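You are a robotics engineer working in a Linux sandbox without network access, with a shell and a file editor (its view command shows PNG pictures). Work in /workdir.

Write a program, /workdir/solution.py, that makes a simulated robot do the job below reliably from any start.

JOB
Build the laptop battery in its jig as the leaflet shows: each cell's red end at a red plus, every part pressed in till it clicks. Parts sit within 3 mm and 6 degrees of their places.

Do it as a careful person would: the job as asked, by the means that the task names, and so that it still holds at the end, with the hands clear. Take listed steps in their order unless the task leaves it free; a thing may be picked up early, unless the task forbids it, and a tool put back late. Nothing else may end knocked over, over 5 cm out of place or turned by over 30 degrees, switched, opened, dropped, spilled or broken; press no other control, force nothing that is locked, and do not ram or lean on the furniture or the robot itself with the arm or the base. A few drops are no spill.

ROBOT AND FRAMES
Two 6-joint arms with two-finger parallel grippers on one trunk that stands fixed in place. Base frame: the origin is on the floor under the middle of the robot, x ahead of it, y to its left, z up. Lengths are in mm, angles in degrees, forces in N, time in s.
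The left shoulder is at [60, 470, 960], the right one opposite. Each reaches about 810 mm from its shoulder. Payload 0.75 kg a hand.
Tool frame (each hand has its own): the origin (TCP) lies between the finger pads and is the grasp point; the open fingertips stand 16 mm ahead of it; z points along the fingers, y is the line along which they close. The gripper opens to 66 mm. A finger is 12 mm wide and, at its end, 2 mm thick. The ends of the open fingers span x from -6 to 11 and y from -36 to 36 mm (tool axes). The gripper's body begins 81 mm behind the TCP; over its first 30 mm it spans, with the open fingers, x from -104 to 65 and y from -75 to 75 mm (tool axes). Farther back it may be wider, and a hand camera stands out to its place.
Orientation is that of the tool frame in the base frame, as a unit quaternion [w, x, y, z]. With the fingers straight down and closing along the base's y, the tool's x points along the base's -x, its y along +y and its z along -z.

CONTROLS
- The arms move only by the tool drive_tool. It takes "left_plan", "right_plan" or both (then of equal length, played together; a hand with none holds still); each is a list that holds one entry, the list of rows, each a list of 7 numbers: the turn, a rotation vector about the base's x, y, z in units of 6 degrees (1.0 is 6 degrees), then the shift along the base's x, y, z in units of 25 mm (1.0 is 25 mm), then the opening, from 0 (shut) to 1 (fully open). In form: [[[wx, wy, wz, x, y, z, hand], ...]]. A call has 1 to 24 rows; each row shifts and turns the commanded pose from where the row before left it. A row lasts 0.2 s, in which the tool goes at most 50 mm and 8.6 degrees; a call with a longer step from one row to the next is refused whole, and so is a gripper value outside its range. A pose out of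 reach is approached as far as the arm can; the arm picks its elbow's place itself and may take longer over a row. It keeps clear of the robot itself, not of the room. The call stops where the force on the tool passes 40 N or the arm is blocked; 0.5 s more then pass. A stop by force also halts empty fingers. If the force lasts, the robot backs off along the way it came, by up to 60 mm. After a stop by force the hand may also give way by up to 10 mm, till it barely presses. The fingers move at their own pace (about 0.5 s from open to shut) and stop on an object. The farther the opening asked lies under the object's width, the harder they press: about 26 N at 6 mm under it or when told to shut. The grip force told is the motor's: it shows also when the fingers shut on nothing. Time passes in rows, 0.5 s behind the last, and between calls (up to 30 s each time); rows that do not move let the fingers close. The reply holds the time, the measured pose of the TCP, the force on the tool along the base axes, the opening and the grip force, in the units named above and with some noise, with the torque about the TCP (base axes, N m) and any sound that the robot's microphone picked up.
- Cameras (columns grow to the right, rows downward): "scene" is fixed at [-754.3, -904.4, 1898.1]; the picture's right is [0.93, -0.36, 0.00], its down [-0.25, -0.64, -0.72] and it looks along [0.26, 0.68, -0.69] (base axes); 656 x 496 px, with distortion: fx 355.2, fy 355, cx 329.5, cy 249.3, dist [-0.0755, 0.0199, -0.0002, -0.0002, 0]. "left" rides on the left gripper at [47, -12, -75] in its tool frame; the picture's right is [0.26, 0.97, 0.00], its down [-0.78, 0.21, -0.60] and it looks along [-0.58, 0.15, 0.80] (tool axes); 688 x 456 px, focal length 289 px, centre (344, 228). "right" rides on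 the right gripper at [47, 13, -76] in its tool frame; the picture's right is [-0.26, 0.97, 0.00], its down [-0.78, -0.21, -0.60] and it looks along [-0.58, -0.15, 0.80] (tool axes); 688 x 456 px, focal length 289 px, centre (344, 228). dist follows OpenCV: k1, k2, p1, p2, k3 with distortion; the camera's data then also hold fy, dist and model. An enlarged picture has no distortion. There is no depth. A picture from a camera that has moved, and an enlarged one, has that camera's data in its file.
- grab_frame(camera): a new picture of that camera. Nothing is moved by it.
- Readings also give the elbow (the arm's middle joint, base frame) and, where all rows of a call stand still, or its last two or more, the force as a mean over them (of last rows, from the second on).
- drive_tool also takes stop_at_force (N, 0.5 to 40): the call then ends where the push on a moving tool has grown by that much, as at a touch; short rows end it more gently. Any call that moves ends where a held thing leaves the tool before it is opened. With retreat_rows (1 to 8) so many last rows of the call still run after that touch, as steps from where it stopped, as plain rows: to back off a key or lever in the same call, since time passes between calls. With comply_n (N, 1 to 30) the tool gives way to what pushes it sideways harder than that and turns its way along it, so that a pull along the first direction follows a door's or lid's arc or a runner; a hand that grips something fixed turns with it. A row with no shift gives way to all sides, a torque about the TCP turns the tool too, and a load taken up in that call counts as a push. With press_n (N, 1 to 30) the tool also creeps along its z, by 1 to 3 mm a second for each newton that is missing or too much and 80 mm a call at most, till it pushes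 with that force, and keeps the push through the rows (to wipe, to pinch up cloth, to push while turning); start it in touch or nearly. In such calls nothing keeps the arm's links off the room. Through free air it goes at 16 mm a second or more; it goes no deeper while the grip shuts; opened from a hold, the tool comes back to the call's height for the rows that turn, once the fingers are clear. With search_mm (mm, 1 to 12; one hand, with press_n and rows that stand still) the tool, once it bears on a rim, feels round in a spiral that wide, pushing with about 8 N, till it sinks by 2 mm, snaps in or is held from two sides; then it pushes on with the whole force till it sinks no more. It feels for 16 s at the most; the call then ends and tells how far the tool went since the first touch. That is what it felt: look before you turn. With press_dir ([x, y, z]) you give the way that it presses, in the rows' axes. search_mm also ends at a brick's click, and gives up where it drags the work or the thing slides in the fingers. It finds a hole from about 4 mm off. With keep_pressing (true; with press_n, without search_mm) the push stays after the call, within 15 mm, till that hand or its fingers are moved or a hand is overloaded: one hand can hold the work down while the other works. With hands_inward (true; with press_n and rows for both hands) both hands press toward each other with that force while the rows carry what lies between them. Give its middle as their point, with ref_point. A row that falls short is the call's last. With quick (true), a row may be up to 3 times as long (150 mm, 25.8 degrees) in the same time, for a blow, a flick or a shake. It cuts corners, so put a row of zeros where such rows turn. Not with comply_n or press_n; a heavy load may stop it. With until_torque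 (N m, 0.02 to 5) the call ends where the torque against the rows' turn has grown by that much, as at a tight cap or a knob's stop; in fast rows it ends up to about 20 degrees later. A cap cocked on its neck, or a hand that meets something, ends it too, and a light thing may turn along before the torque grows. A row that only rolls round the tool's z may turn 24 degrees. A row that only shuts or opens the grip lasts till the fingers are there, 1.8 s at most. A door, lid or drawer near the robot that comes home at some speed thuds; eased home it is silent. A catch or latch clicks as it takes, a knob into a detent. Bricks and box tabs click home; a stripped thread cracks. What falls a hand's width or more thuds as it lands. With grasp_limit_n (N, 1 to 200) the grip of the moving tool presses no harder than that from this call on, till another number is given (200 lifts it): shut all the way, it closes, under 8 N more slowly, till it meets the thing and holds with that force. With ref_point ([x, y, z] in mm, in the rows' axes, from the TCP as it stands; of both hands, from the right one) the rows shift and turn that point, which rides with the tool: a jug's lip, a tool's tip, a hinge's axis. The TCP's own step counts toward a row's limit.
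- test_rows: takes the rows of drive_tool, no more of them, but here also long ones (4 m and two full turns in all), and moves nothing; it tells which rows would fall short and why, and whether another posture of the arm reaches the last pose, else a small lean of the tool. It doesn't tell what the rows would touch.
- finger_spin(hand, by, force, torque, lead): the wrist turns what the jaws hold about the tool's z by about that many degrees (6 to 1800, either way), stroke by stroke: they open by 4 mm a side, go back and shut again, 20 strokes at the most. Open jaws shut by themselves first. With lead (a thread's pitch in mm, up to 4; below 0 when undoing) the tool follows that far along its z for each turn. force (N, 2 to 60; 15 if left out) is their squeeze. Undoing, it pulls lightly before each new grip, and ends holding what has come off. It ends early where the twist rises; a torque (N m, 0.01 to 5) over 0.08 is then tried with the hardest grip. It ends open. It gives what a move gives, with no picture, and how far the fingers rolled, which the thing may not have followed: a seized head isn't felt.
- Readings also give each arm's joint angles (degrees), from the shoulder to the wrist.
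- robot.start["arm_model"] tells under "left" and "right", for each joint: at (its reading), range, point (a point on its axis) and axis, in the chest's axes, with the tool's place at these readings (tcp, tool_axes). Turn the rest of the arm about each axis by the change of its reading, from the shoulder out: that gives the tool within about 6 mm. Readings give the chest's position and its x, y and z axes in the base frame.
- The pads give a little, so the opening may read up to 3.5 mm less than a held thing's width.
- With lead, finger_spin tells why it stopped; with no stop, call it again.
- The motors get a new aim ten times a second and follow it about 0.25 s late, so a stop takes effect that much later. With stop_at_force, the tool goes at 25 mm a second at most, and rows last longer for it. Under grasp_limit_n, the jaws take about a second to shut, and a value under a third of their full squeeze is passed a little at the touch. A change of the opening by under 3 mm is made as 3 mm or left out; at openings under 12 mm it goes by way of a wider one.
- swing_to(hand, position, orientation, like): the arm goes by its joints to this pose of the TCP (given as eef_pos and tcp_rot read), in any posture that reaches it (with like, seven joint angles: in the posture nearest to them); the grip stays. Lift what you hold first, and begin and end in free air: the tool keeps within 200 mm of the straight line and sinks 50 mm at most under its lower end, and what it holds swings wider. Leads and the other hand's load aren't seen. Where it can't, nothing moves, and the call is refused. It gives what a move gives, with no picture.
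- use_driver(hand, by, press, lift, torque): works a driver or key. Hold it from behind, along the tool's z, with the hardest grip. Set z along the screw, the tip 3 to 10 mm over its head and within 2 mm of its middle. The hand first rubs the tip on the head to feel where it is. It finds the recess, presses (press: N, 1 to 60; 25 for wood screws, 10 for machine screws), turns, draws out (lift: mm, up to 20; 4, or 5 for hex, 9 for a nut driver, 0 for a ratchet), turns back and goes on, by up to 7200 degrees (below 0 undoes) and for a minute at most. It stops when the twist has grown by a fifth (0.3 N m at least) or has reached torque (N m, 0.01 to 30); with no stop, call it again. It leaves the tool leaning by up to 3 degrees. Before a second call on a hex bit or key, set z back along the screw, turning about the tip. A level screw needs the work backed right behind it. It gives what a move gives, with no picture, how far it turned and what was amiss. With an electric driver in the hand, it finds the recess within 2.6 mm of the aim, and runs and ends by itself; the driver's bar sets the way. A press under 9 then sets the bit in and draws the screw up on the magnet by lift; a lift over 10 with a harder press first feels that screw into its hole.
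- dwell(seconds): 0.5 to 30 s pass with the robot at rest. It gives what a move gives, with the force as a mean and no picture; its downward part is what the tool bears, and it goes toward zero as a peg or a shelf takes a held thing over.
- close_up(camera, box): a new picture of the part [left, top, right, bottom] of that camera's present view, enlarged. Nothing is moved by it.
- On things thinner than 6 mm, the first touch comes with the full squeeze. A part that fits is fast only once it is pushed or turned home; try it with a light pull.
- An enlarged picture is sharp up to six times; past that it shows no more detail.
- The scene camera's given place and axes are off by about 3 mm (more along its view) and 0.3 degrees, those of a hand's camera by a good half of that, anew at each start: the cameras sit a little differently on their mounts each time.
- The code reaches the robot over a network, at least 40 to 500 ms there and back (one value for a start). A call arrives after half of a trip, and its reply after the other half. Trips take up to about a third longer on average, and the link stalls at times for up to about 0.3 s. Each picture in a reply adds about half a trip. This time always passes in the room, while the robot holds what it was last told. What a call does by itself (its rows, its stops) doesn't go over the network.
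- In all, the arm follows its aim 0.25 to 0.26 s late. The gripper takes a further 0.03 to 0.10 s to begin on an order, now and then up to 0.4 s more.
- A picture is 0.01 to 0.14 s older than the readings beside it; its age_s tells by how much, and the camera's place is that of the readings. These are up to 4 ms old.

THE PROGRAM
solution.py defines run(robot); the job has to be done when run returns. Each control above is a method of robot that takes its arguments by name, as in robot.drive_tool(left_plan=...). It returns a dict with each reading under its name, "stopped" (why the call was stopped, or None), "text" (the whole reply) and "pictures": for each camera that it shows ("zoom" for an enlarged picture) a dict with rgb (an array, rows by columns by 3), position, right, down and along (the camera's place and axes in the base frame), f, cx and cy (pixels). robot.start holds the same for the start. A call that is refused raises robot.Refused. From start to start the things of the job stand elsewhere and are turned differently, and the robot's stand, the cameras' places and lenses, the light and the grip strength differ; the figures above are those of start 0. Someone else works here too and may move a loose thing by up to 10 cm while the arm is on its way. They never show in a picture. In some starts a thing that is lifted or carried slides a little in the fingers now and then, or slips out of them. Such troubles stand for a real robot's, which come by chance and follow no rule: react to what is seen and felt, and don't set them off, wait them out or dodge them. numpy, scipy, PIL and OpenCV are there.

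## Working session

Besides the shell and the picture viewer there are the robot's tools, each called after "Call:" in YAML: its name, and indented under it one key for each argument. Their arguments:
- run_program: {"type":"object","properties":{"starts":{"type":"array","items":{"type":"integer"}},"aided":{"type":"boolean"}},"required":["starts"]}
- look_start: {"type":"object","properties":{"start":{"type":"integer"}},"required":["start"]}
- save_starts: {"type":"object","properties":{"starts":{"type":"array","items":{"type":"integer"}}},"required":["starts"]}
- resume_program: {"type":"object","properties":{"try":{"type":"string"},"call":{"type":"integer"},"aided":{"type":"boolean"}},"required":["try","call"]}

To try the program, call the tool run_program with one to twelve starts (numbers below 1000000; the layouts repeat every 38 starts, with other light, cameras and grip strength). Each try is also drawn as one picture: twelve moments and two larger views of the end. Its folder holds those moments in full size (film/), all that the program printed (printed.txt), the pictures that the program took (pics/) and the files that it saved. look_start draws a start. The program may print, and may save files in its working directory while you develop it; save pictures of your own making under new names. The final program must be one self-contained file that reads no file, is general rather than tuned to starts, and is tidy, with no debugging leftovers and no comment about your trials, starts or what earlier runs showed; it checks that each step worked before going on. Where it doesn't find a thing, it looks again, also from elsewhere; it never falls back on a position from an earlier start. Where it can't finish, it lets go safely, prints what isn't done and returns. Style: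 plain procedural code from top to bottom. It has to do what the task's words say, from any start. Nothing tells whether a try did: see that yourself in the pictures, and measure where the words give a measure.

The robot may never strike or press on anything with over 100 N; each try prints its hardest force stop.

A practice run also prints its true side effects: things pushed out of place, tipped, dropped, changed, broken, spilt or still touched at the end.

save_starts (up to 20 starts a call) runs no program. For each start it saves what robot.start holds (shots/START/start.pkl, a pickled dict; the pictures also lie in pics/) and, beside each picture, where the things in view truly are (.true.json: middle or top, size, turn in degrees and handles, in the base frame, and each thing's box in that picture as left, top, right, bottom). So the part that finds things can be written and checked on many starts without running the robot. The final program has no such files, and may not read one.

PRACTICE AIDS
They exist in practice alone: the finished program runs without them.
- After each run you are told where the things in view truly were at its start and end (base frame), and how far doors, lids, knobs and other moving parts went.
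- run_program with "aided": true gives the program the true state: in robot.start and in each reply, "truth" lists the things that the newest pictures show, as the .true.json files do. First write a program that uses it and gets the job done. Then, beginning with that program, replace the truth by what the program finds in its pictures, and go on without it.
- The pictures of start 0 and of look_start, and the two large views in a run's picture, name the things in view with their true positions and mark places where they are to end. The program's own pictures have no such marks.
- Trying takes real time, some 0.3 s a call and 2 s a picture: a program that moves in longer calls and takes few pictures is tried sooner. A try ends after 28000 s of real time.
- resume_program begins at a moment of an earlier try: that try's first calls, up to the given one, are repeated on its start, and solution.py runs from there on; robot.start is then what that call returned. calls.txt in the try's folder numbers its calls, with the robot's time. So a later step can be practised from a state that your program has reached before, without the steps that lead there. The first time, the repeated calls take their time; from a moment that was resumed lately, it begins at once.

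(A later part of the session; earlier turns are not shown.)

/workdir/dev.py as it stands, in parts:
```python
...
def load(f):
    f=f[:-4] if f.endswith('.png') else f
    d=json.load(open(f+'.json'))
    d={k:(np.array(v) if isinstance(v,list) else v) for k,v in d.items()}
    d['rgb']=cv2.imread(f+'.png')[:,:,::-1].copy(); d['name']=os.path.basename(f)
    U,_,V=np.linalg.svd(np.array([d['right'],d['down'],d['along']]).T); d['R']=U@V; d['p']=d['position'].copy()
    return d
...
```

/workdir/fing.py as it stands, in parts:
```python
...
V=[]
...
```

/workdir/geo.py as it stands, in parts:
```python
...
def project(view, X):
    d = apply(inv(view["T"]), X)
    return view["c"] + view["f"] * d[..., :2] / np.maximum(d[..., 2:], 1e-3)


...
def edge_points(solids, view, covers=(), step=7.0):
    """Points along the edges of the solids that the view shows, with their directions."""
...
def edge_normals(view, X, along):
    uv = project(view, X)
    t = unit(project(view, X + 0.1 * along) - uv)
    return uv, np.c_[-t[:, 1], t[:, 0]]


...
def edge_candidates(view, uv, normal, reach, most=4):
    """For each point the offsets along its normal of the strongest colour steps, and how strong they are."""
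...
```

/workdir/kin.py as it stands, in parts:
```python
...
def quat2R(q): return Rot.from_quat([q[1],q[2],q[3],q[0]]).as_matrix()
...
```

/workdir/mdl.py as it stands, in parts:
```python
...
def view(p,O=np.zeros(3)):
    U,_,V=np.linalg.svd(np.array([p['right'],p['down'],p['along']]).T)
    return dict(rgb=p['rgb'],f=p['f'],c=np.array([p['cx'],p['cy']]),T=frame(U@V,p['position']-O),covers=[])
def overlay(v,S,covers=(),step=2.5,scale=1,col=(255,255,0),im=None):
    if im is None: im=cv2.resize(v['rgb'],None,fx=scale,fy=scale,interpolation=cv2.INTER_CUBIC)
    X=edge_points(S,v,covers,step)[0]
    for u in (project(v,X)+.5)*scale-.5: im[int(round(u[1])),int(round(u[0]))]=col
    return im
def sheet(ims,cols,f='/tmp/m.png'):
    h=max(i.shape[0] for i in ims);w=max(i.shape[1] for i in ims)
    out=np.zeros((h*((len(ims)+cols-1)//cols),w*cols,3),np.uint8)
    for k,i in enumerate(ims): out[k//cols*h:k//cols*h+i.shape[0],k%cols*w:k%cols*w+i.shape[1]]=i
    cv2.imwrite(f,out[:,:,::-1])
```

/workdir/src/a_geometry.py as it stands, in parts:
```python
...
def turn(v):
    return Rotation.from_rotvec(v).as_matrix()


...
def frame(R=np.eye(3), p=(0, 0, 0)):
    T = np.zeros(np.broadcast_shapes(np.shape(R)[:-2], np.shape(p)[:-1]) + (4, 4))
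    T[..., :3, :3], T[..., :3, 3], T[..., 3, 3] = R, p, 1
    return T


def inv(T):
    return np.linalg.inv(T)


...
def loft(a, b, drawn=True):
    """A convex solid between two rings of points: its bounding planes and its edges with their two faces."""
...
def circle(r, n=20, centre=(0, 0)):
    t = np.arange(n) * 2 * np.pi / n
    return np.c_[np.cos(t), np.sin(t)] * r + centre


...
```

```bash
cd /workdir && cat ba1.py fing.py t4.py dev.py mont.py; ls runs runs/006_start7/pics | head -100
```

```text
import sys,pickle
from geo import *
import dev
O=np.array([368,22,748.])
P0=dict(L=117,W=28.1,H=11,zf=3,Yi=104.5,xa=-15.8,xb=6.2,P=71,yp=-21.7,ym=22.3,zp=19,Xj=37.3,Yj=127,Xk=10.2,Yj2=118.5,Xj2=29.5,zj=8,Yl=96,Xp=45.6,Yp=19.2,zq=10.2,g=2.6,
 a=5.6,b=1.5,ma=5,mb=1.5,x1=-25.6,x2=-5.9,x3=-3.7,x4=16.1,x5=18.5,x6=25.6,c=1.0,ch=1.5,cm=.7,cmh=1.2,ys0=61,ys1=65,zs=10,rp=3,rt=1.4,zc=16.5,Xq=43,Yq=16.5,Xq0=30.5,cq=1,gy=35.5,cj=1,zw=11)
def jig(P):
    p=type('o',(),P); S=[box((-400,400),(-400,400),(-8,0),False),box((-p.W,p.W),(-p.L,p.L),(-1,p.zf),False)]
    for i in (-1,0,1):
        for x in (p.xa,p.xb):
            a,b=p.a,p.b
            S.append(decal(np.array([(a,b),(b,b),(b,a),(-b,a),(-b,b),(-a,b),(-a,-b),(-b,-b),(-b,-a),(b,-a),(b,-b),(a,-b)])+(x,i*p.P+p.yp),2,p.zf))
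            S.append(decal(np.array(rectangle((-p.mb,p.mb),(-p.ma,p.ma)))+(x,i*p.P+p.ym),2,p.zf))
    for y0,y1 in ((-p.Yi,-p.gy-p.g),(-p.gy+p.g,p.gy-p.g),(p.gy+p.g,p.Yi)):
        S.append(prism([(-p.W,-1),(p.x1,-1),(p.x1,p.H-p.ch),(p.x1-p.c,p.H),(-p.W,p.H)],1,y0,y1))
        for a,b in ((p.x2,p.x3),(p.x4,p.x5)):
            S.append(prism([(a,-1),(b,-1),(b,p.zw-p.cmh),(b-p.cm,p.zw),(a+p.cm,p.zw),(a,p.zw-p.cmh)],1,y0,y1))
    S.append(prism([(p.W,-1),(p.x6,-1),(p.x6,p.H-p.ch),(p.x6+p.c,p.H),(p.W,p.H)],1,-p.Yi,p.Yi))
    S.append(prism([(p.Xp,-1),(p.Xq,-1),(p.Xq,p.zq-p.ch),(p.Xq+p.cq,p.zq),(p.Xp,p.zq)],1,-p.Yq,p.Yq))
    S.append(box((p.W,p.Xq0),(-p.Yq,p.Yq),(-1,p.zq-1)))
    for s in (-1,1):
        S.append(box((-p.W,p.W),(s*p.Yi,s*p.L),(-1,p.H)))
        S.append(box((p.x5,p.x6),(s*p.ys0,s*p.ys1),(-1,p.zs)))
        S.append(prism([(s*p.Yp,-1),(s*p.Yq,-1),(s*p.Yq,p.zq-p.ch),(s*(p.Yq+p.cq),p.zq),(s*p.Yp,p.zq)],0,p.W,p.Xp))
        y=s*(p.L+p.Yi)/2
        S.append(prism(circle(p.rp,20,(0,y)),2,p.H-1,p.zc))
        S.append(loft(np.c_[circle(p.rp,20,(0,y)),np.full(20,p.zc)],np.c_[circle(p.rt,20,(0,y)),np.full(20,p.zp)]))
        for t in (-1,1):
            S.append(prism([(s*p.Yj,-1),(s*p.Yj,p.zj),(s*p.Yj2,p.zj),(s*(p.Yj2-p.cj),p.zj-2),(s*(p.Yj2-p.cj),-1)],0,t*p.Xk,t*p.Xj))
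            S.append(prism([(t*p.Xj,-1),(t*p.Xj,p.zj),(t*p.Xj2,p.zj),(t*(p.Xj2-p.cj),p.zj-2),(t*(p.Xj2-p.cj),-1)],1,s*p.Yl,s*(p.Yj2-p.cj)))
    return S
def mkview(f,O=O):
    c=dev.load(f); return dict(rgb=c['rgb'],f=c['f'],c=np.array([c['cx'],c['cy']]),T=frame(c['R'],c['p']-O),name=c['name'])
def overlay(v,S,covers=(),step=2.5,scale=1,col=(255,255,0)):
    im=cv2.resize(v['rgb'],None,fx=scale,fy=scale,interpolation=cv2.INTER_CUBIC)
    X=edge_points(S,v,covers,step)[0]
    for u in (project(v,X)+.5)*scale-.5: im[int(round(u[1])),int(round(u[0]))]=col
    return im
def bundle(model,P,views,free,scheds,fixcam=False,prior=1.0):
    Pinit=dict(P)
    for reach,sig in scheds:
        S=model(P); E=np.vstack([s['edges'] for s in S])
        dE=[]
        for k in free:
            Q=dict(P);Q[k]+=.01; dE.append((np.vstack([s['edges'] for s in model(Q)])-E)[:,:2]/.01)
        dE=np.array(dE).reshape(len(free),len(E),2,3); n=len(free)+6*len(views); A=np.zeros((n,n)); b=np.zeros(n); tot=[]
        for i,v in enumerate(views):
            X,al,wh,pa=edge_points(S,v,v.get('covers',()),4)
            if not len(X): continue
            uv,nr=edge_normals(v,X,al); off,st=edge_candidates(v,uv,nr,reach,6)
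            w=st*np.exp(-off**2/2/sig**2); w=w/(w.sum(1,keepdims=True)+.1)
            r=(w*off).sum(1); w=w.sum(1); tot.append(w.mean())
            G=np.stack([((project(v,X+.01*e)-uv)*nr).sum(1)/.01 for e in np.eye(3)],1)
            J=np.zeros((len(X),n))
            J[:,:len(free)]=((dE[:,wh,0]*(1-pa)[:,None]+dE[:,wh,1]*pa[:,None])*G).sum(2).T
            if not fixcam:
                k=len(free)+6*i; J[:,k:k+3]=np.cross(X,G); J[:,k+3:k+6]=G
            A+=(J.T*w)@J; b+=J.T@r
        A+=np.diag(np.r_[np.full(len(free),20*prior),np.tile([1e3]*3+[.1]*3,len(views))])
        b[:len(free)]+=[2*prior*(Pinit[k]-P[k]) for k in free]
        d=np.linalg.solve(A,b)
        for k,x in zip(free,d): P[k]+=x
        for v,x in zip(views,d[len(free):].reshape(-1,6)): v['T']=inv(frame(turn(x[:3]),x[3:]))@v['T']
    return P,np.round(tot,2)
if __name__=='__main__':
    C=pickle.load(open('cams0.pkl','rb')); V=[]
    for n,(R,p) in C.items():
        v=mkview('runs/006_start7/pics/'+n); v['T']=frame(R,p); V.append(v)
    P=dict(P0)
    P,t=bundle(jig,P,V,[],[(10,4)]*4+[(6,2.5)]*4)
    P,t=bundle(jig,P,V,[k for k in P if k!='L'],[(8,3)]*8+[(6,2)]*8+[(4,1.2)]*10)
    print({k:round(float(x),2) for k,x in P.items()},t)
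    pickle.dump((P,{v['name']:v['T'] for v in V}),open('ba1.pkl','wb'))
    ims=[overlay(v,jig(P)) for v in V]
    cv2.imwrite('/tmp/m.png',np.vstack([np.hstack(ims[i:i+2]) for i in (2,4,6)])[:,:,::-1])
from mdl import *
import pickle,kin
from scipy.optimize import least_squares
np.set_printoptions(suppress=True,linewidth=200,precision=2)
V=[]
for k,run in enumerate(('007_start7','007_start14')):
    O,am,log=pickle.load(open(f'runs/{run}/log.pkl','rb'))
    for hi,hand in enumerate(('right','left')):
        Ts=[inv(frame(kin.quat2R(r[h+'_tcp_rot']),r[h+'_eef_pos']))@view(p)['T'] for t,h,r,p in log if h==hand]
        T=frame(Rotation.from_matrix([t[:3,:3] for t in Ts]).mean().as_matrix(),np.mean([t[:3,3] for t in Ts],0))
        for t,h,r,p in log:
            if t=='finger' and h==hand:
                v=view(p); v['T']=T.copy(); v['w']=r[h+'_width']; v['cam']=2*k+hi; V.append(v)
if __name__=='__main__':
  def tri(obs):
    def res(X): return np.concatenate([project(V[i],np.array([X[0],s*(V[i]['w']/2+X[1]),X[2]]))-np.array(uv)+[688*(i%3),456*(i//3)] for i,s,uv in obs])
    s=least_squares(res,[0,0,0.]); return s.x,np.abs(s.fun).max().round(1)
  print('tip front',tri([(0,-1,(245,183)),(0,1,(436,134)),(1,-1,(955,178)),(1,1,(1098,141)),(2,-1,(1664,172)),(2,1,(1759,147)),(3,-1,(309,622)),(3,1,(360,609))]))
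  print('tip back',tri([(0,-1,(255,206)),(0,1,(436,163)),(1,-1,(963,200)),(1,1,(1101,167)),(2,-1,(1673,195)),(3,-1,(318,646))]))
  print('apex',tri([(0,-1,(232,228)),(0,1,(459,178)),(1,-1,(943,222)),(1,1,(1118,184)),(2,-1,(1654,216)),(3,-1,(301,665))]))
  print('notch',tri([(0,-1,(115,277)),(0,1,(558,180)),(1,-1,(838,270)),(1,1,(1198,189)),(2,-1,(1563,263)),(3,-1,(224,712)),(4,-1,(950,705))]))
  print('hump base in',tri([(1,-1,(730,385)),(1,1,(1320,305)),(2,-1,(1478,378)),(2,1,(1905,320)),(3,-1,(162,825)),(4,-1,(922,812)),(4,1,(1040,800))]))
  print('hump base out',tri([(3,-1,(22,850)),(3,1,(662,755)),(4,-1,(775,840)),(4,1,(1234,775))]))
  print('hole back',tri([(0,1,(597,413)),(1,1,(1231,418)),(1,-1,(893,455)),(2,-1,(1621,449)),(3,-1,(283,900))]))
from mdl import *
import pickle,kin
from scipy.optimize import least_squares
np.set_printoptions(suppress=True,linewidth=200,precision=2)
J6=[0,1,3,4,5,6]
for run in ('007_start7','007_start14'):
    O,am,log=pickle.load(open(f'runs/{run}/log.pkl','rb')); fits=pickle.load(open(f'runs/{run}/fits.pkl','rb'))
    for hand in ('right','left'):
        D=[]
        for (tag,h,r,p),f in zip(log,fits):
            if h!=hand or f['seen']<600 or f['share']<.7 or tag!='cal': continue
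            tool=frame(kin.quat2R(r[h+'_tcp_rot']),r[h+'_eef_pos'])
            true=frame(p=O)@inv(f['T'])@frame(p=-O)@tool
            q=np.array(r[h+'_joint angles'])
            pp,RR,pts,axs=kin.fk(am[h],q)
            # gravity torques, rough masses
            ms=[(2,(pts[1]+pts[3])/2,.8),(3,(pts[3]+pts[4])/2,.4),(4,(pts[4]+pts[5])/2,.4),(5,pts[6],.2),(6,pp+RR@[0,0,-90],.7)]
            tau=np.array([sum(axs[j]@np.cross(c-pts[j],[0,0,-9.81*m])/1000 for k,c,m in ms if k>=j) for j in range(7)])
            D.append((q,tool,true,tau,pts,axs,np.linalg.norm(pp-tool[:3,3])))
        print(run,hand,len(D),'fk err',np.max([d[-1] for d in D]).round(2))
        for name,use in (('joints',[0]),('joints+mount',[0,1]),('j+m+base',[0,1,2]),('j+m+sag',[0,1,3]),('all',[0,1,2,3])):
            def res(x):
                x=x.reshape(4,6)*np.isin(range(4),use)[:,None]; out=[]
                for q,tool,true,tau,pts,axs,_ in D:
                    dq=np.zeros(7); dq[J6]=x[0]+x[3]*tau[J6]
                    a,b=kin.fk(am[hand],q)[:2]; c,d=kin.fk(am[hand],q+dq)[:2]
                    T=frame(d,c)@inv(frame(b,a))@tool@frame(turn(np.radians(x[1,:3])),x[1,3:])
                    T=frame(p=O)@frame(turn(np.radians(x[2,:3])),x[2,3:])@frame(p=-O)@T
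                    out.append(np.r_[3*np.degrees(turn_of(T[:3,:3]@true[:3,:3].T)),T[:3,3]-true[:3,3]])
                return np.r_[np.ravel(out),x.ravel()*.05]
            s=least_squares(res,np.zeros(24)); e=s.fun[:-24].reshape(-1,6)
            print('  ',name,'rms deg',e[:,:3].std(0)/3,'mm',np.sqrt((e[:,3:]**2).mean(0)),*[s.x.reshape(4,6)[u] for u in use])
import json,glob,os,cv2,numpy as np
from kin import *
def load(f):
    f=f[:-4] if f.endswith('.png') else f
    d=json.load(open(f+'.json'))
    d={k:(np.array(v) if isinstance(v,list) else v) for k,v in d.items()}
    d['rgb']=cv2.imread(f+'.png')[:,:,::-1].copy(); d['name']=os.path.basename(f)
    U,_,V=np.linalg.svd(np.array([d['right'],d['down'],d['along']]).T); d['R']=U@V; d['p']=d['position'].copy()
    return d
def proj(c,X,R=None,p=None):
    R=c['R'] if R is None else R; p=c['p'] if p is None else p
    d=(np.asarray(X,float)-p)@R
    return np.stack([c['cx']+c['f']*d[...,0]/d[...,2],c['cy']+c['f']*d[...,1]/d[...,2]],-1)
def ray(c,uv):
    uv=np.asarray(uv,float)
    return np.stack([(uv[...,0]-c['cx'])/c['f'],(uv[...,1]-c['cy'])/c['f'],np.ones(uv.shape[:-1])],-1)@c['R'].T
def back(c,uv,z):
    d=ray(c,uv); return c['p']+d*((z-c['p'][2])/d[...,2])[...,None]
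def blobs(mask,amin=6):
    n,lab,st,ce=cv2.connectedComponentsWithStats(mask.astype(np.uint8))
    h,w=mask.shape
    return [(ce[i],st[i,4]) for i in range(1,n) if st[i,4]>=amin and st[i,0]>0 and st[i,1]>0 and st[i,0]+st[i,2]<w and st[i,1]+st[i,3]<h]
import sys,cv2,numpy as np
def montage(files,cols=2,scale=1.0,rot=False):
    ims=[]
    for f in files:
        im=cv2.imread(f)
        if rot: im=im[::-1,::-1].copy()
        im=cv2.resize(im,None,fx=scale,fy=scale,interpolation=cv2.INTER_AREA if scale<1 else cv2.INTER_CUBIC)
        cv2.putText(im,f.split('/')[-1][:-4],(3,14),cv2.FONT_HERSHEY_SIMPLEX,0.5,(0,255,255),1)
        ims.append(im)
    h=max(i.shape[0] for i in ims); w=max(i.shape[1] for i in ims)
    rows=(len(ims)+cols-1)//cols
    out=np.zeros((h*rows,w*cols,3),np.uint8)
    for k,im in enumerate(ims):
        out[(k//cols)*h:(k//cols)*h+im.shape[0],(k%cols)*w:(k%cols)*w+im.shape[1]]=im
    return out
if __name__=='__main__':
    out,cols,scale,rot=sys.argv[1],int(sys.argv[2]),float(sys.argv[3]),int(sys.argv[4])
    cv2.imwrite(out,montage(sys.argv[5:],cols,scale,rot))
runs:
002_start0
003_start0
004_start0
005_start0
006_start7
007_start14
007_start7
008_start3
008_start7
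009_start7
010_start7
011_start3
011_start8
012_start7
013_start7
014_start3
014_start8

runs/006_start7/pics:
000_left.json
000_left.png
000_right.json
000_right.png
000_scene.json
000_scene.png
004_right.json
004_right.png
006_zoom.json
006_zoom.png
009_right.json
009_right.png
010_zoom.json
010_zoom.png
014_right.json
014_right.png
015_zoom.json
015_zoom.png
019_right.json
019_right.png
020_zoom.json
020_zoom.png
024_right.json
024_right.png
025_zoom.json
025_zoom.png
028_right.json
028_right.png
029_zoom.json
029_zoom.png
033_right.json
033_right.png
034_zoom.json
034_zoom.png
038_right.json
038_right.png
039_zoom.json
039_zoom.png
043_right.json
043_right.png
044_zoom.json
044_zoom.png
048_right.json
048_right.png
049_zoom.json
049_zoom.png
053_right.json
053_right.png
054_zoom.json
054_zoom.png
058_right.json
058_right.png
059_zoom.json
059_zoom.png
063_right.json
063_right.png
064_zoom.json
064_zoom.png
068_right.json
068_right.png
069_zoom.json
069_zoom.png
073_right.json
073_right.png
074_zoom.json
074_zoom.png
079_left.json
079_left.png
080_zoom.json
080_zoom.png
084_left.json
084_left.png
085_zoom.json
085_zoom.png
089_left.json
089_left.png
090_zoom.json
090_zoom.png
094_left.json
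094_left.png
```

View /workdir/start0/pics/000_scene.png

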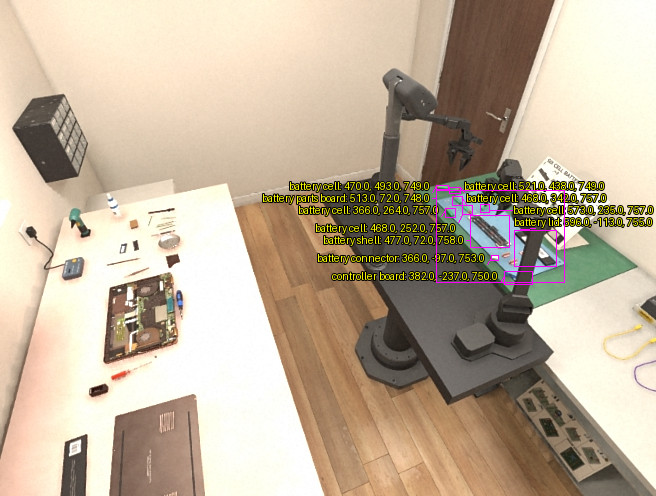

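View /workdir/start0/pics/000_right.png

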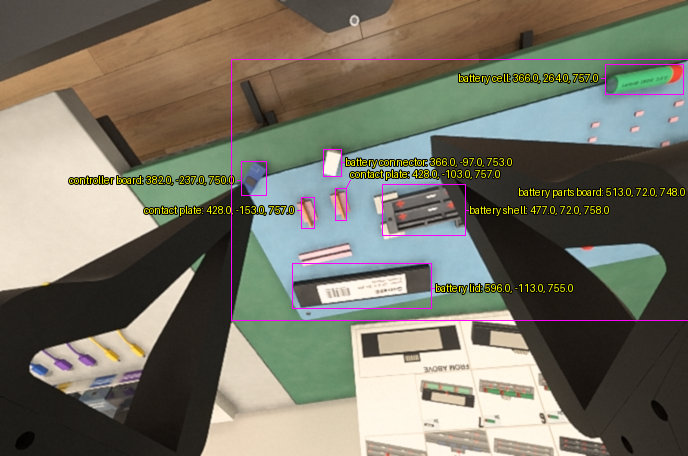

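```bash
cd /workdir && ls runs/006_start7/pics/*.png | wc -l; python mont.py /tmp/m.png 5 0.5 0 $(ls runs/006_start7/pics/*_right.png runs/006_start7/pics/*_left.png | tail -n +3); cat runs/006_start7/printed.txt | head -30; python - <<'E'
import json
for s in range(20):
    T={}
    for c in ('scene','left','right'):
        for t in json.load(open(f'shots/{s}/pics/000_{c}.true.json'))['things']:
            T[(t['name'],tuple(t.get('middle',t.get('top'))))]=t
    if s==0: print(list(T.values())[:3])
E
```

```text
43
view right [ 0  0 10] 0 0 260
skip right [10  0 10] 0 -10 [404.33804662  18.12       814.07840315] 14.48337375911441
view right [  0 -95  10] 0 -10 140
view right [10  0 10] 0 30 150
view right [  0 -95  10] 0 35 150
view right [  0 -95  10] 90 30 150
view right [10  0 10] 90 25 150
view right [10  0 10] 150 5 150
view right [ -40 -200   10] 0 0 160
view right [ -40 -200   10] 70 35 160
view right [  45 -200   10] 0 0 160
view right [  45 -200   10] 70 35 160
view right [-68 -93   2] 0 -10 170
view right [-68 -93   2] -90 20 150
view right [ -79 -367    2] 0 0 140
view right [ -79 -367    2] 100 10 140
skip right [ -79 -367    2] -150 10 [ 282.23647703 -344.42468372  811.70460411] 15.810097790573922
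view left [ 0 95 10] 0 -10 140
view left [ 0 95 10] -90 30 150
view left [  0 225  10] 0 0 250
view left [-50 180  10] -45 20 140
view left [124 100  10] -20 25 170
70.28014469146729Traceback (most recent call last):
  File "<stdin>", line 6, in <module>
TypeError: 'NoneType' object is not iterable
```

View /tmp/m.png

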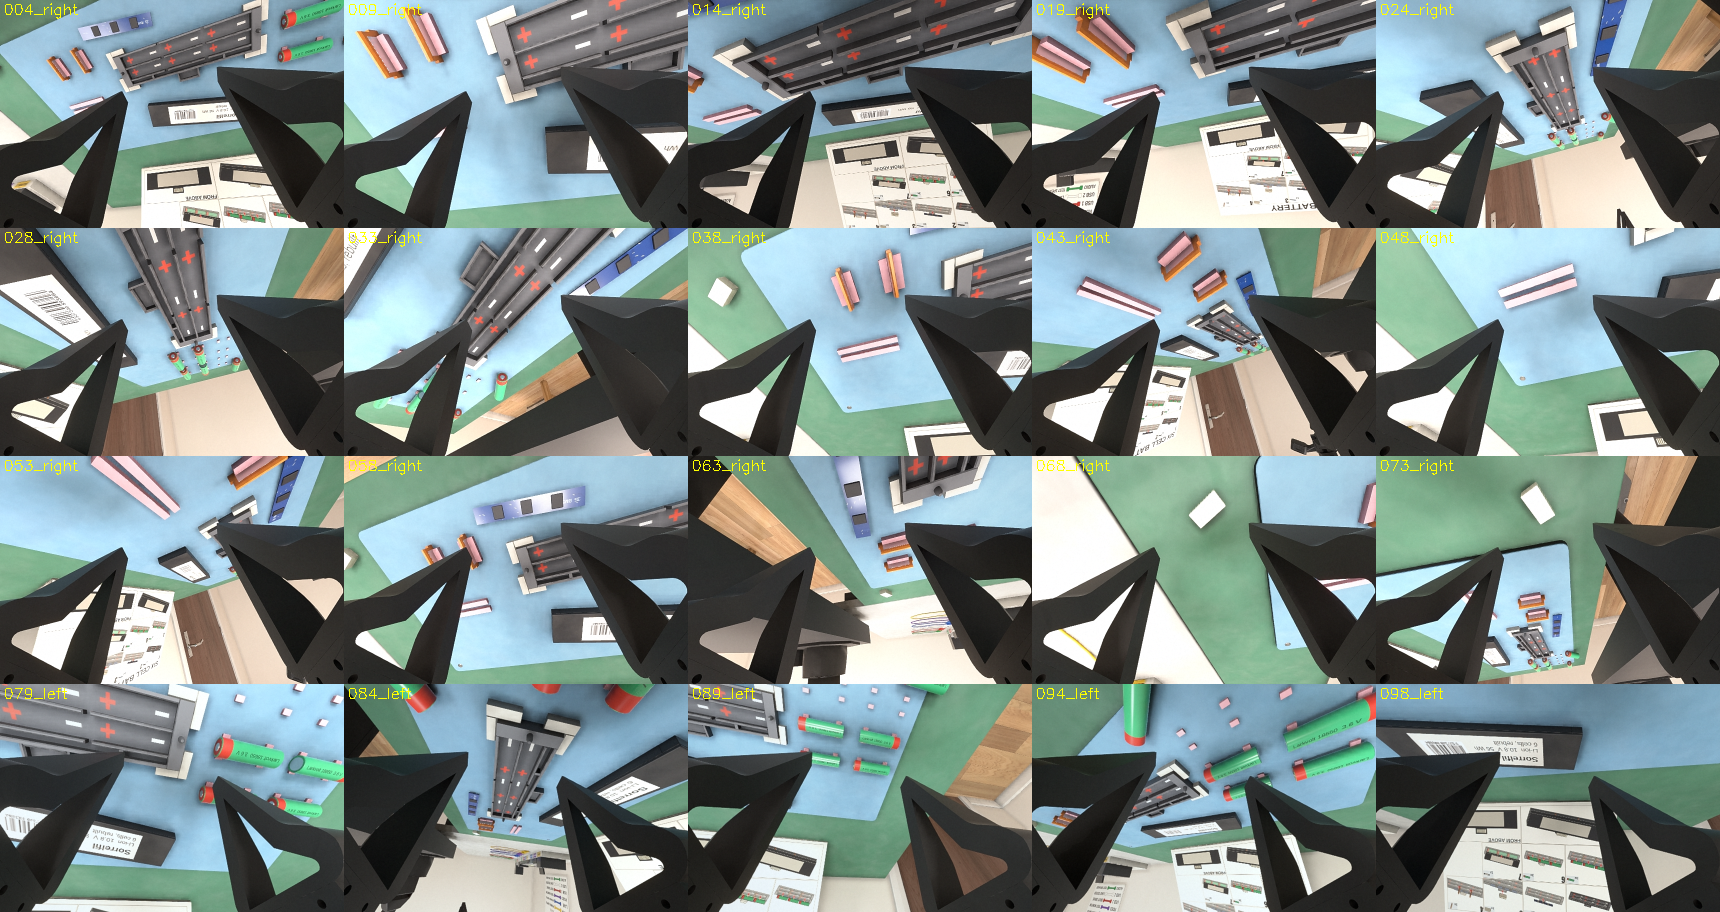

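```bash
cd /workdir && python - <<'E'
import json,numpy as np
print(json.load(open('shots/0/pics/000_right.true.json'))['things'][:2])
E
```

```text
[{'name': 'controller board', 'centre': [382.0, -237.0, 750.0], 'size': [120.0, 5.0, 18.0], 'yaw': -52.0, 'tilt': 90, 'foot_top_z': [748.0, 753.0], 'box': [241, 161, 266, 195]}, {'name': 'battery connector', 'centre': [366.0, -97.0, 753.0], 'size': [31.0, 11.0, 17.0], 'yaw': 149.0, 'tilt': 90, 'foot_top_z': [748.0, 759.0], 'box': [323, 149, 341, 176]}]
```

```bash
cd /workdir && cat > lay.py <<'E'
import json,numpy as np
def layout(s):
    T={}
    for c in ('scene','left','right'):
        for t in json.load(open(f'shots/{s}/pics/000_{c}.true.json'))['things']:
            T[(t['name'],tuple(t['centre']))]=t
    return list(T.values())
if __name__=='__main__':
  for s in range(20):
    L=layout(s); sh=[t for t in L if t['name']=='battery shell']
    if not sh: print(s,'no shell'); continue
    O=np.array(sh[0]['centre'])-[9,0,10]
    out=f'{s} J={O[:2].astype(int).tolist()} '
    for n,k in (('controller board','K'),('battery connector','N'),('battery lid','L'),('contact plate','P'),('battery cell','C')):
        out+=' '+k+':'+' '.join('(%d,%d,%d;%d%s)'%(*(np.array(t['centre'])-O),t.get('yaw',0),'/%d'%t['tilt'] if 'tilt' in t and (t['tilt']!=90 or k in 'LP') else '') for t in L if t['name']==n)
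    print(out)
E
python lay.py
```

```text
0 J=[468, 72]  K:(-86,-309,2;-52) N:(-102,-169,5;149) L:(128,-185,7;-95/0) P:(-40,-175,9;-90/0) (-40,-225,9;-90/0) C:(2,421,1;149/24) (0,270,9;90/0) (53,366,1;3/0) (-102,192,9;84/0) (0,180,9;-90/0) (105,163,9;22/0)
1 J=[418, 122]  K:(-26,-355,-1;84/91) N:(87,-305,5;-76) L:(185,-34,7;106/0) P:(-40,-175,9;-90/0) (-40,-225,9;-90/0) C:(-94,353,1;-11/0) (0,270,9;90/0) (17,358,1;103/0) (-95,167,9;146/0) (0,180,9;-90/0) (64,175,9;-54/0)
2 J=[368, -78]  K:(-75,-351,-6;8) N:(-26,-318,5;166) L:(203,-84,6;-72/7) P:(-40,-175,9;-90/0) (-40,-225,9;-90/0) C:(-39,362,1;118/0) (0,270,9;90/0) (68,363,1;-61/0) (-50,180,9;90/0) (0,180,9;-90/0) (131,180,9;-139/0)
3 J=[418, -128]  K:(102,-286,2;-161) N:(89,-213,5;42) L:(166,-49,7;-65/0) P:(-40,-175,9;-90/0) (-40,-225,9;-90/0) C:(-99,335,6;113/11) (0,270,9;90/0) (15,368,1;-113/0) (-50,180,9;90/0) (0,180,9;-90/0) (90,167,9;-27/0)
4 J=[418, -128]  K:(106,-200,2;97) N:(-54,-352,-3;-164) L:(166,-31,7;92/0) P:(-40,-175,9;-90/0) (-40,-225,9;-90/0) C:(-92,296,9;-157/0) (0,270,9;90/0) (50,270,9;-90/0) (-99,118,9;-31/0) (0,180,9;-90/0) (75,151,9;96/0)
5 J=[418, -128]  K:(118,-235,2;-52) N:(-67,-7,5;-14) L:(182,-25,7;-135/0) P:(-40,-175,9;-90/0) (-40,-225,9;-90/0) C:(-97,283,9;175/0) (0,270,9;90/0) (79,306,9;-15/0) (-81,171,9;-64/0) (0,180,9;-90/0) (50,180,9;-90/0)
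6 J=[418, -128]  K:(144,-223,2;141) N:(-123,-19,0;-102/180) L:(207,46,5;-93/10) P:(-40,-175,9;-90/0) (-40,-225,9;-90/0) C:(-50,270,9;-90/0) (0,270,9;90/0) (61,362,1;-166/0) (-133,189,1;89/77) (0,180,9;-90/0) (91,175,9;-81/0)
7 J=[368, 22]  K:(-68,-93,2;83) N:(-79,-367,-3;-67) L:(124,14,7;-100/0) P:(-40,-175,9;-90/0) (-40,-225,9;-90/0) C:(-83,305,9;-90/0) (0,270,9;90/0) (50,270,9;-90/0) (-99,144,9;-58/179) (0,180,9;-90/0) (50,180,9;-90/0)
8 J=[418, 22]  K:(-108,-135,1;-84/121) N:(-70,39,5;117) L:(163,-107,7;89/0) P:(-40,-175,9;-90/0) (-40,-225,9;-90/0) C:(-52,363,1;-124/0) (6,314,10;71/5) (123,277,9;-100/3) (-97,174,9;56/0) (0,180,9;-90/0) (78,168,9;147/72)
9 J=[418, -28]  K:(-107,-136,2;-65/104) N:(-116,-289,2;137/79) L:(183,-144,7;56/0) P:(-40,-175,9;-90/0) (-40,-225,9;-90/0) C:(-98,265,9;-80/0) (0,270,9;90/0) (74,338,6;61/10) (-79,184,9;78/0) (0,180,9;-90/0) (78,164,9;-73/0)
10 J=[418, -128]  K: N:(-91,64,5;-171) L:(202,-56,6;126/5) P:(-40,-225,9;-90/0) C:(-50,270,9;-90/0) (0,270,9;90/0) (50,270,9;-90/0) (-91,182,9;-40/0) (0,180,9;-90/0) (111,107,9;-65/0)
11 J=[418, 22]  K:(133,-206,2;-124) N:(-102,-217,5;36) L:(119,85,7;98/0) P:(-40,-175,9;-90/0) (-40,-225,9;-90/0) C:(-54,367,1;152/0) (0,270,9;90/0) (77,354,1;9/0) (-50,180,9;90/0) (0,180,9;-90/0) (50,180,9;-90/0)
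12 J=[418, -28]  K:(-97,-308,2;85) N:(-52,-116,5;83) L:(169,-187,7;39/0) P:(-40,-175,9;-90/0) (-40,-225,9;-90/0) C:(-118,408,1;-170/149) (0,270,9;90/0) (58,336,6;140/13) (-50,180,9;90/0) (0,180,9;-90/0) (50,180,9;-90/0)
13 J=[418, -28]  K:(-82,-143,2;89) N:(135,-197,5;120) L:(173,172,7;133/0) P:(-40,-175,9;-90/0) (-40,-225,9;-90/0) C:(-44,328,8;76/13) (0,270,9;90/0) (34,358,1;-35/0) (-73,176,9;165/0) (0,180,9;-90/0) (50,180,9;-90/0)
14 J=[368, 22]  K:(0,-336,-2;-13/101) N:(-66,-15,5;13) L:(129,-165,7;-91/0) P:(-40,-175,9;-90/0) (-40,-225,9;-90/0) C:(-34,367,1;149/0) (0,270,9;90/0) (50,270,9;-90/0) (-50,180,9;90/0) (0,180,9;-90/0) (62,173,9;14/0)
15 J=[418, -28]  K:(122,-286,2;4) N:(-110,-257,4;-63/113) L:(111,-103,7;91/0) P:(-40,-175,9;-90/0) (-40,-225,9;-90/0) C:(-83,317,9;71/0) (-42,360,1;57/22) (69,339,6;50/11) (-50,180,9;90/0) (0,180,9;-90/0) (93,182,9;-108/0)
16 J=[368, 72]  K:(-79,-15,2;74) N:(95,-274,5;-26) L:(199,121,6;110/7) P:(-40,-175,9;-90/0) (-40,-225,9;-90/0) C:(-101,369,1;101/0) (0,270,9;90/0) (12,363,1;-85/0) (-50,180,9;90/0) (0,180,9;-90/0) (80,166,9;141/0)
17 J=[418, 22]  K:(139,-224,2;-81) N:(-86,-97,5;170) L:(158,125,7;96/0) P:(-40,-175,9;-90/0) (-40,-225,9;-90/0) C:(-100,262,9;10/0) (0,270,9;90/0) (59,322,9;110/15) (-90,144,9;-122/0) (0,180,9;-90/0) (50,180,9;-90/0)
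18 J=[468, 22]  K:(121,-282,2;-31) N:(-88,-289,5;-98) L:(172,161,7;66/0) P:(-40,-175,9;-90/0) (-40,-225,9;-90/0) C:(-72,261,9;-145/0) (0,270,9;90/0) (54,365,1;106/0) (-97,166,9;50/0) (0,180,9;-90/0) (50,180,9;-90/0)
19 J=[418, -28]  K:(115,-196,2;-100) N:(-123,-134,-3;-116) L:(172,133,7;-122/0) P:(-40,-175,9;-90/0) (-40,-225,9;-90/0) C:(-78,349,5;110/93) (0,270,9;90/0) (32,363,1;100/0) (-97,221,9;-91/0) (0,180,9;-90/0) (50,180,9;-90/0)
```

```bash
cd /workdir && python - <<'E'
from fing import *
print([(v['cam'],v['w']) for v in V])
sheet([V[i]['rgb'] for i in (0,2,3,4,5,8)],2)
E
ls runs/008_start3 runs/008_start7
```

```text
[(0, 65.9), (0, 50.0), (0, 33.1), (0, 16.9), (0, 0.0), (1, 65.9), (1, 50.0), (1, 33.1), (1, 16.9), (1, 0.0), (2, 65.9), (2, 49.9), (2, 33.0), (2, 17.0), (2, 0.0), (3, 65.9), (3, 49.9), (3, 33.0), (3, 17.0), (3, 0.0)]
runs/008_start3:
calls.txt
film
film.png
log.pkl
pics
pics.pkl
printed.txt
solution.py

runs/008_start7:
calls.txt
film
film.png
log.pkl
pics
pics.pkl
printed.txt
solution.py
```

View /tmp/m.png

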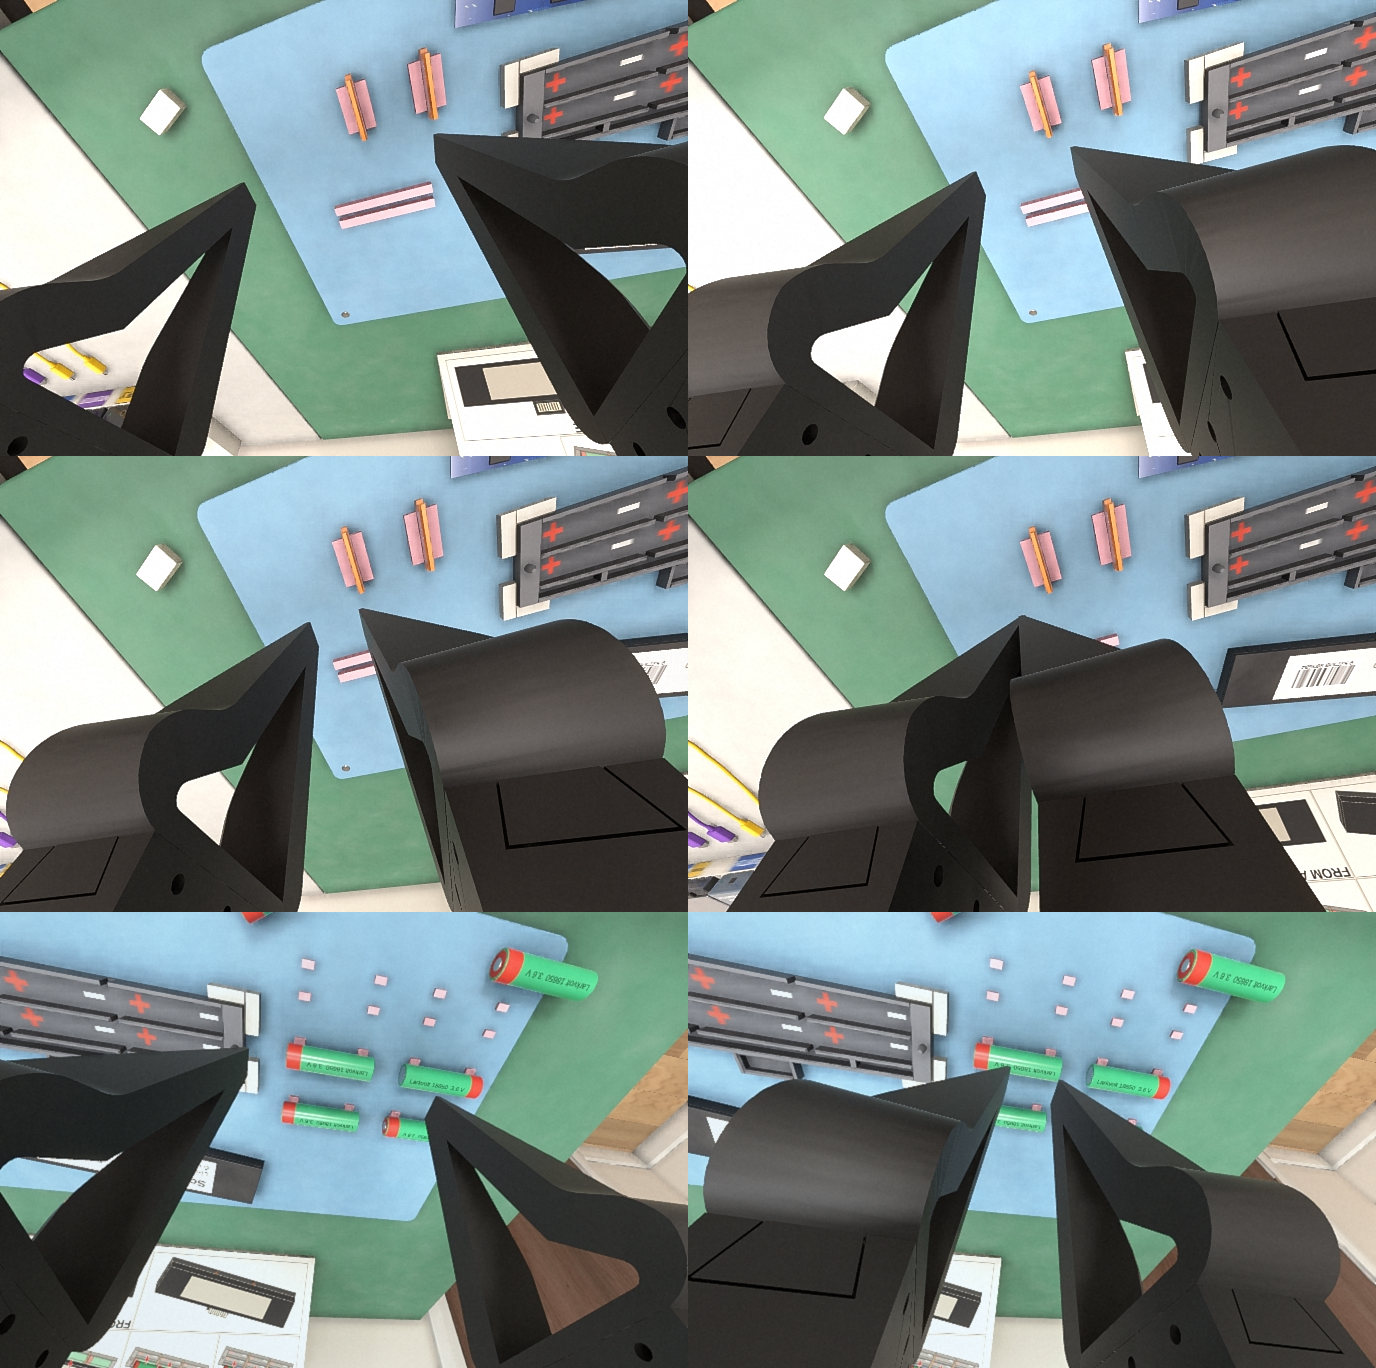

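```bash
cd /workdir && cat > fing2.py <<'E'
from fing import *
import sys
for s in range(20):
    st=pickle.load(open(f'shots/{s}/start.pkl','rb'))
    for h in('right','left'):
        v=view(st['pictures'][h]); v['T']=inv(frame(kin.quat2R(st[h+'_tcp_rot']),st[h+'_eef_pos']))@v['T']; v['w']=st[h+'_width']; v['cam']=4+2*s+(h=='left'); V.append(v)
for v in V: v['T0']=v['T'].copy()
P0=dict(y0=-.9,k=.08,t=1.5,zt=16,xf=11,xb=3,xn=20,zn=-37,yo=12,xk=-12,xh=21,zh=-53,rh=10,yh=24,xa=7,za=3,xw=-10,zw=-52,xv=14,zv=-36,dy=0)
def model(P,w):
    p=type('o',(),P); S=[]
    for s in (-1,1):
        Y=lambda z,o=0: s*(w/2+p.y0+p.k*(16-z)+o)
        ring=lambda x0,x1,z,o:[(x0,Y(z),z),(x1,Y(z),z),(x1,Y(z,o),z),(x0,Y(z,o),z)]
        S.append(loft(ring(p.xb,p.xf,p.zt,p.t),ring(p.xk,p.xn,p.zn,p.yo)))
        c=circle(p.rh,28,(p.xh,p.zh))
        S.append(loft([(x,Y(z),z) for x,z in c],[(x,s*(w/2+p.yh),z) for x,z in c]))
        d=np.array([(p.xw,Y(p.zw),p.zw),(p.xa,Y(p.za),p.za),(p.xv,Y(p.zv),p.zv)]); n=np.array([0,-s,0.])
        S.append({'planes':None,'edges':np.array([[d[0],d[1],n,n],[d[1],d[2],n,n]]),'corners':d})
    return S
def bundle2(model,P,views,free,scheds,prior=1.,camprior=(.2,1.5),step=4):
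    cams=sorted({v['cam'] for v in views}); D={c:views[[v['cam'] for v in views].index(c)].get('d',np.zeros(6)).copy() for c in cams}; Pi=dict(P)
    for reach,sig in scheds:
        n=len(free)+6*len(cams); A=np.zeros((n,n)); b=np.zeros(n); tot=[]; memo={}
        for v in views:
            if v['w'] not in memo:
                S=model(P,v['w']); E=np.vstack([s['edges'] for s in S]); dE=[]
                for k in free:
                    Q=dict(P);Q[k]+=.01; dE.append((np.vstack([s['edges'] for s in model(Q,v['w'])])-E)[:,:2]/.01)
                memo[v['w']]=S,np.array(dE).reshape(len(free),len(E),2,3)
            S,dE=memo[v['w']]
            X,al,wh,pa=edge_points(S,v,(),step)
            if not len(X): continue
            uv,nr=edge_normals(v,X,al); off,st=edge_candidates(v,uv,nr,reach,6)
            w=st*np.exp(-off**2/2/sig**2); w=w/(w.sum(1,keepdims=True)+.1)
            r=(w*off).sum(1); w=w.sum(1); tot.append(w.mean())
            G=np.stack([((project(v,X+.01*e)-uv)*nr).sum(1)/.01 for e in np.eye(3)],1)
            J=np.zeros((len(X),n)); J[:,:len(free)]=((dE[:,wh,0]*(1-pa)[:,None]+dE[:,wh,1]*pa[:,None])*G).sum(2).T
            k=len(free)+6*cams.index(v['cam']); J[:,k:k+3]=np.cross(X-v['T'][:3,3],G); J[:,k+3:k+6]=G
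            A+=.2*(J.T*w)@J; b+=.2*J.T@r
        pr=np.r_[np.radians([camprior[0]]*3),[camprior[1]]*3]**-2
        A+=np.diag(np.r_[[(1e3 if k=='k' else 1)*prior for k in free],np.tile(pr,len(cams))])
        b[len(free):]-=np.concatenate([pr*D[c] for c in cams])
        d=np.linalg.solve(A,b)
        for k,x in zip(free,d): P[k]+=x
        for c,x in zip(cams,d[len(free):].reshape(-1,6)): D[c]=D[c]+x
        for v in views:
            x=D[v['cam']]; v['d']=x; v['T']=frame(turn(-x[:3])@v['T0'][:3,:3],v['T0'][:3,3]-x[3:])
    return P,np.round(tot,2),D
if __name__=='__main__':
    sheet([overlay(V[i],model(P0,V[i]['w'])) for i in (0,2,3,4,5,8)],2)
E
python fing2.py
```

```text
(no output)
```

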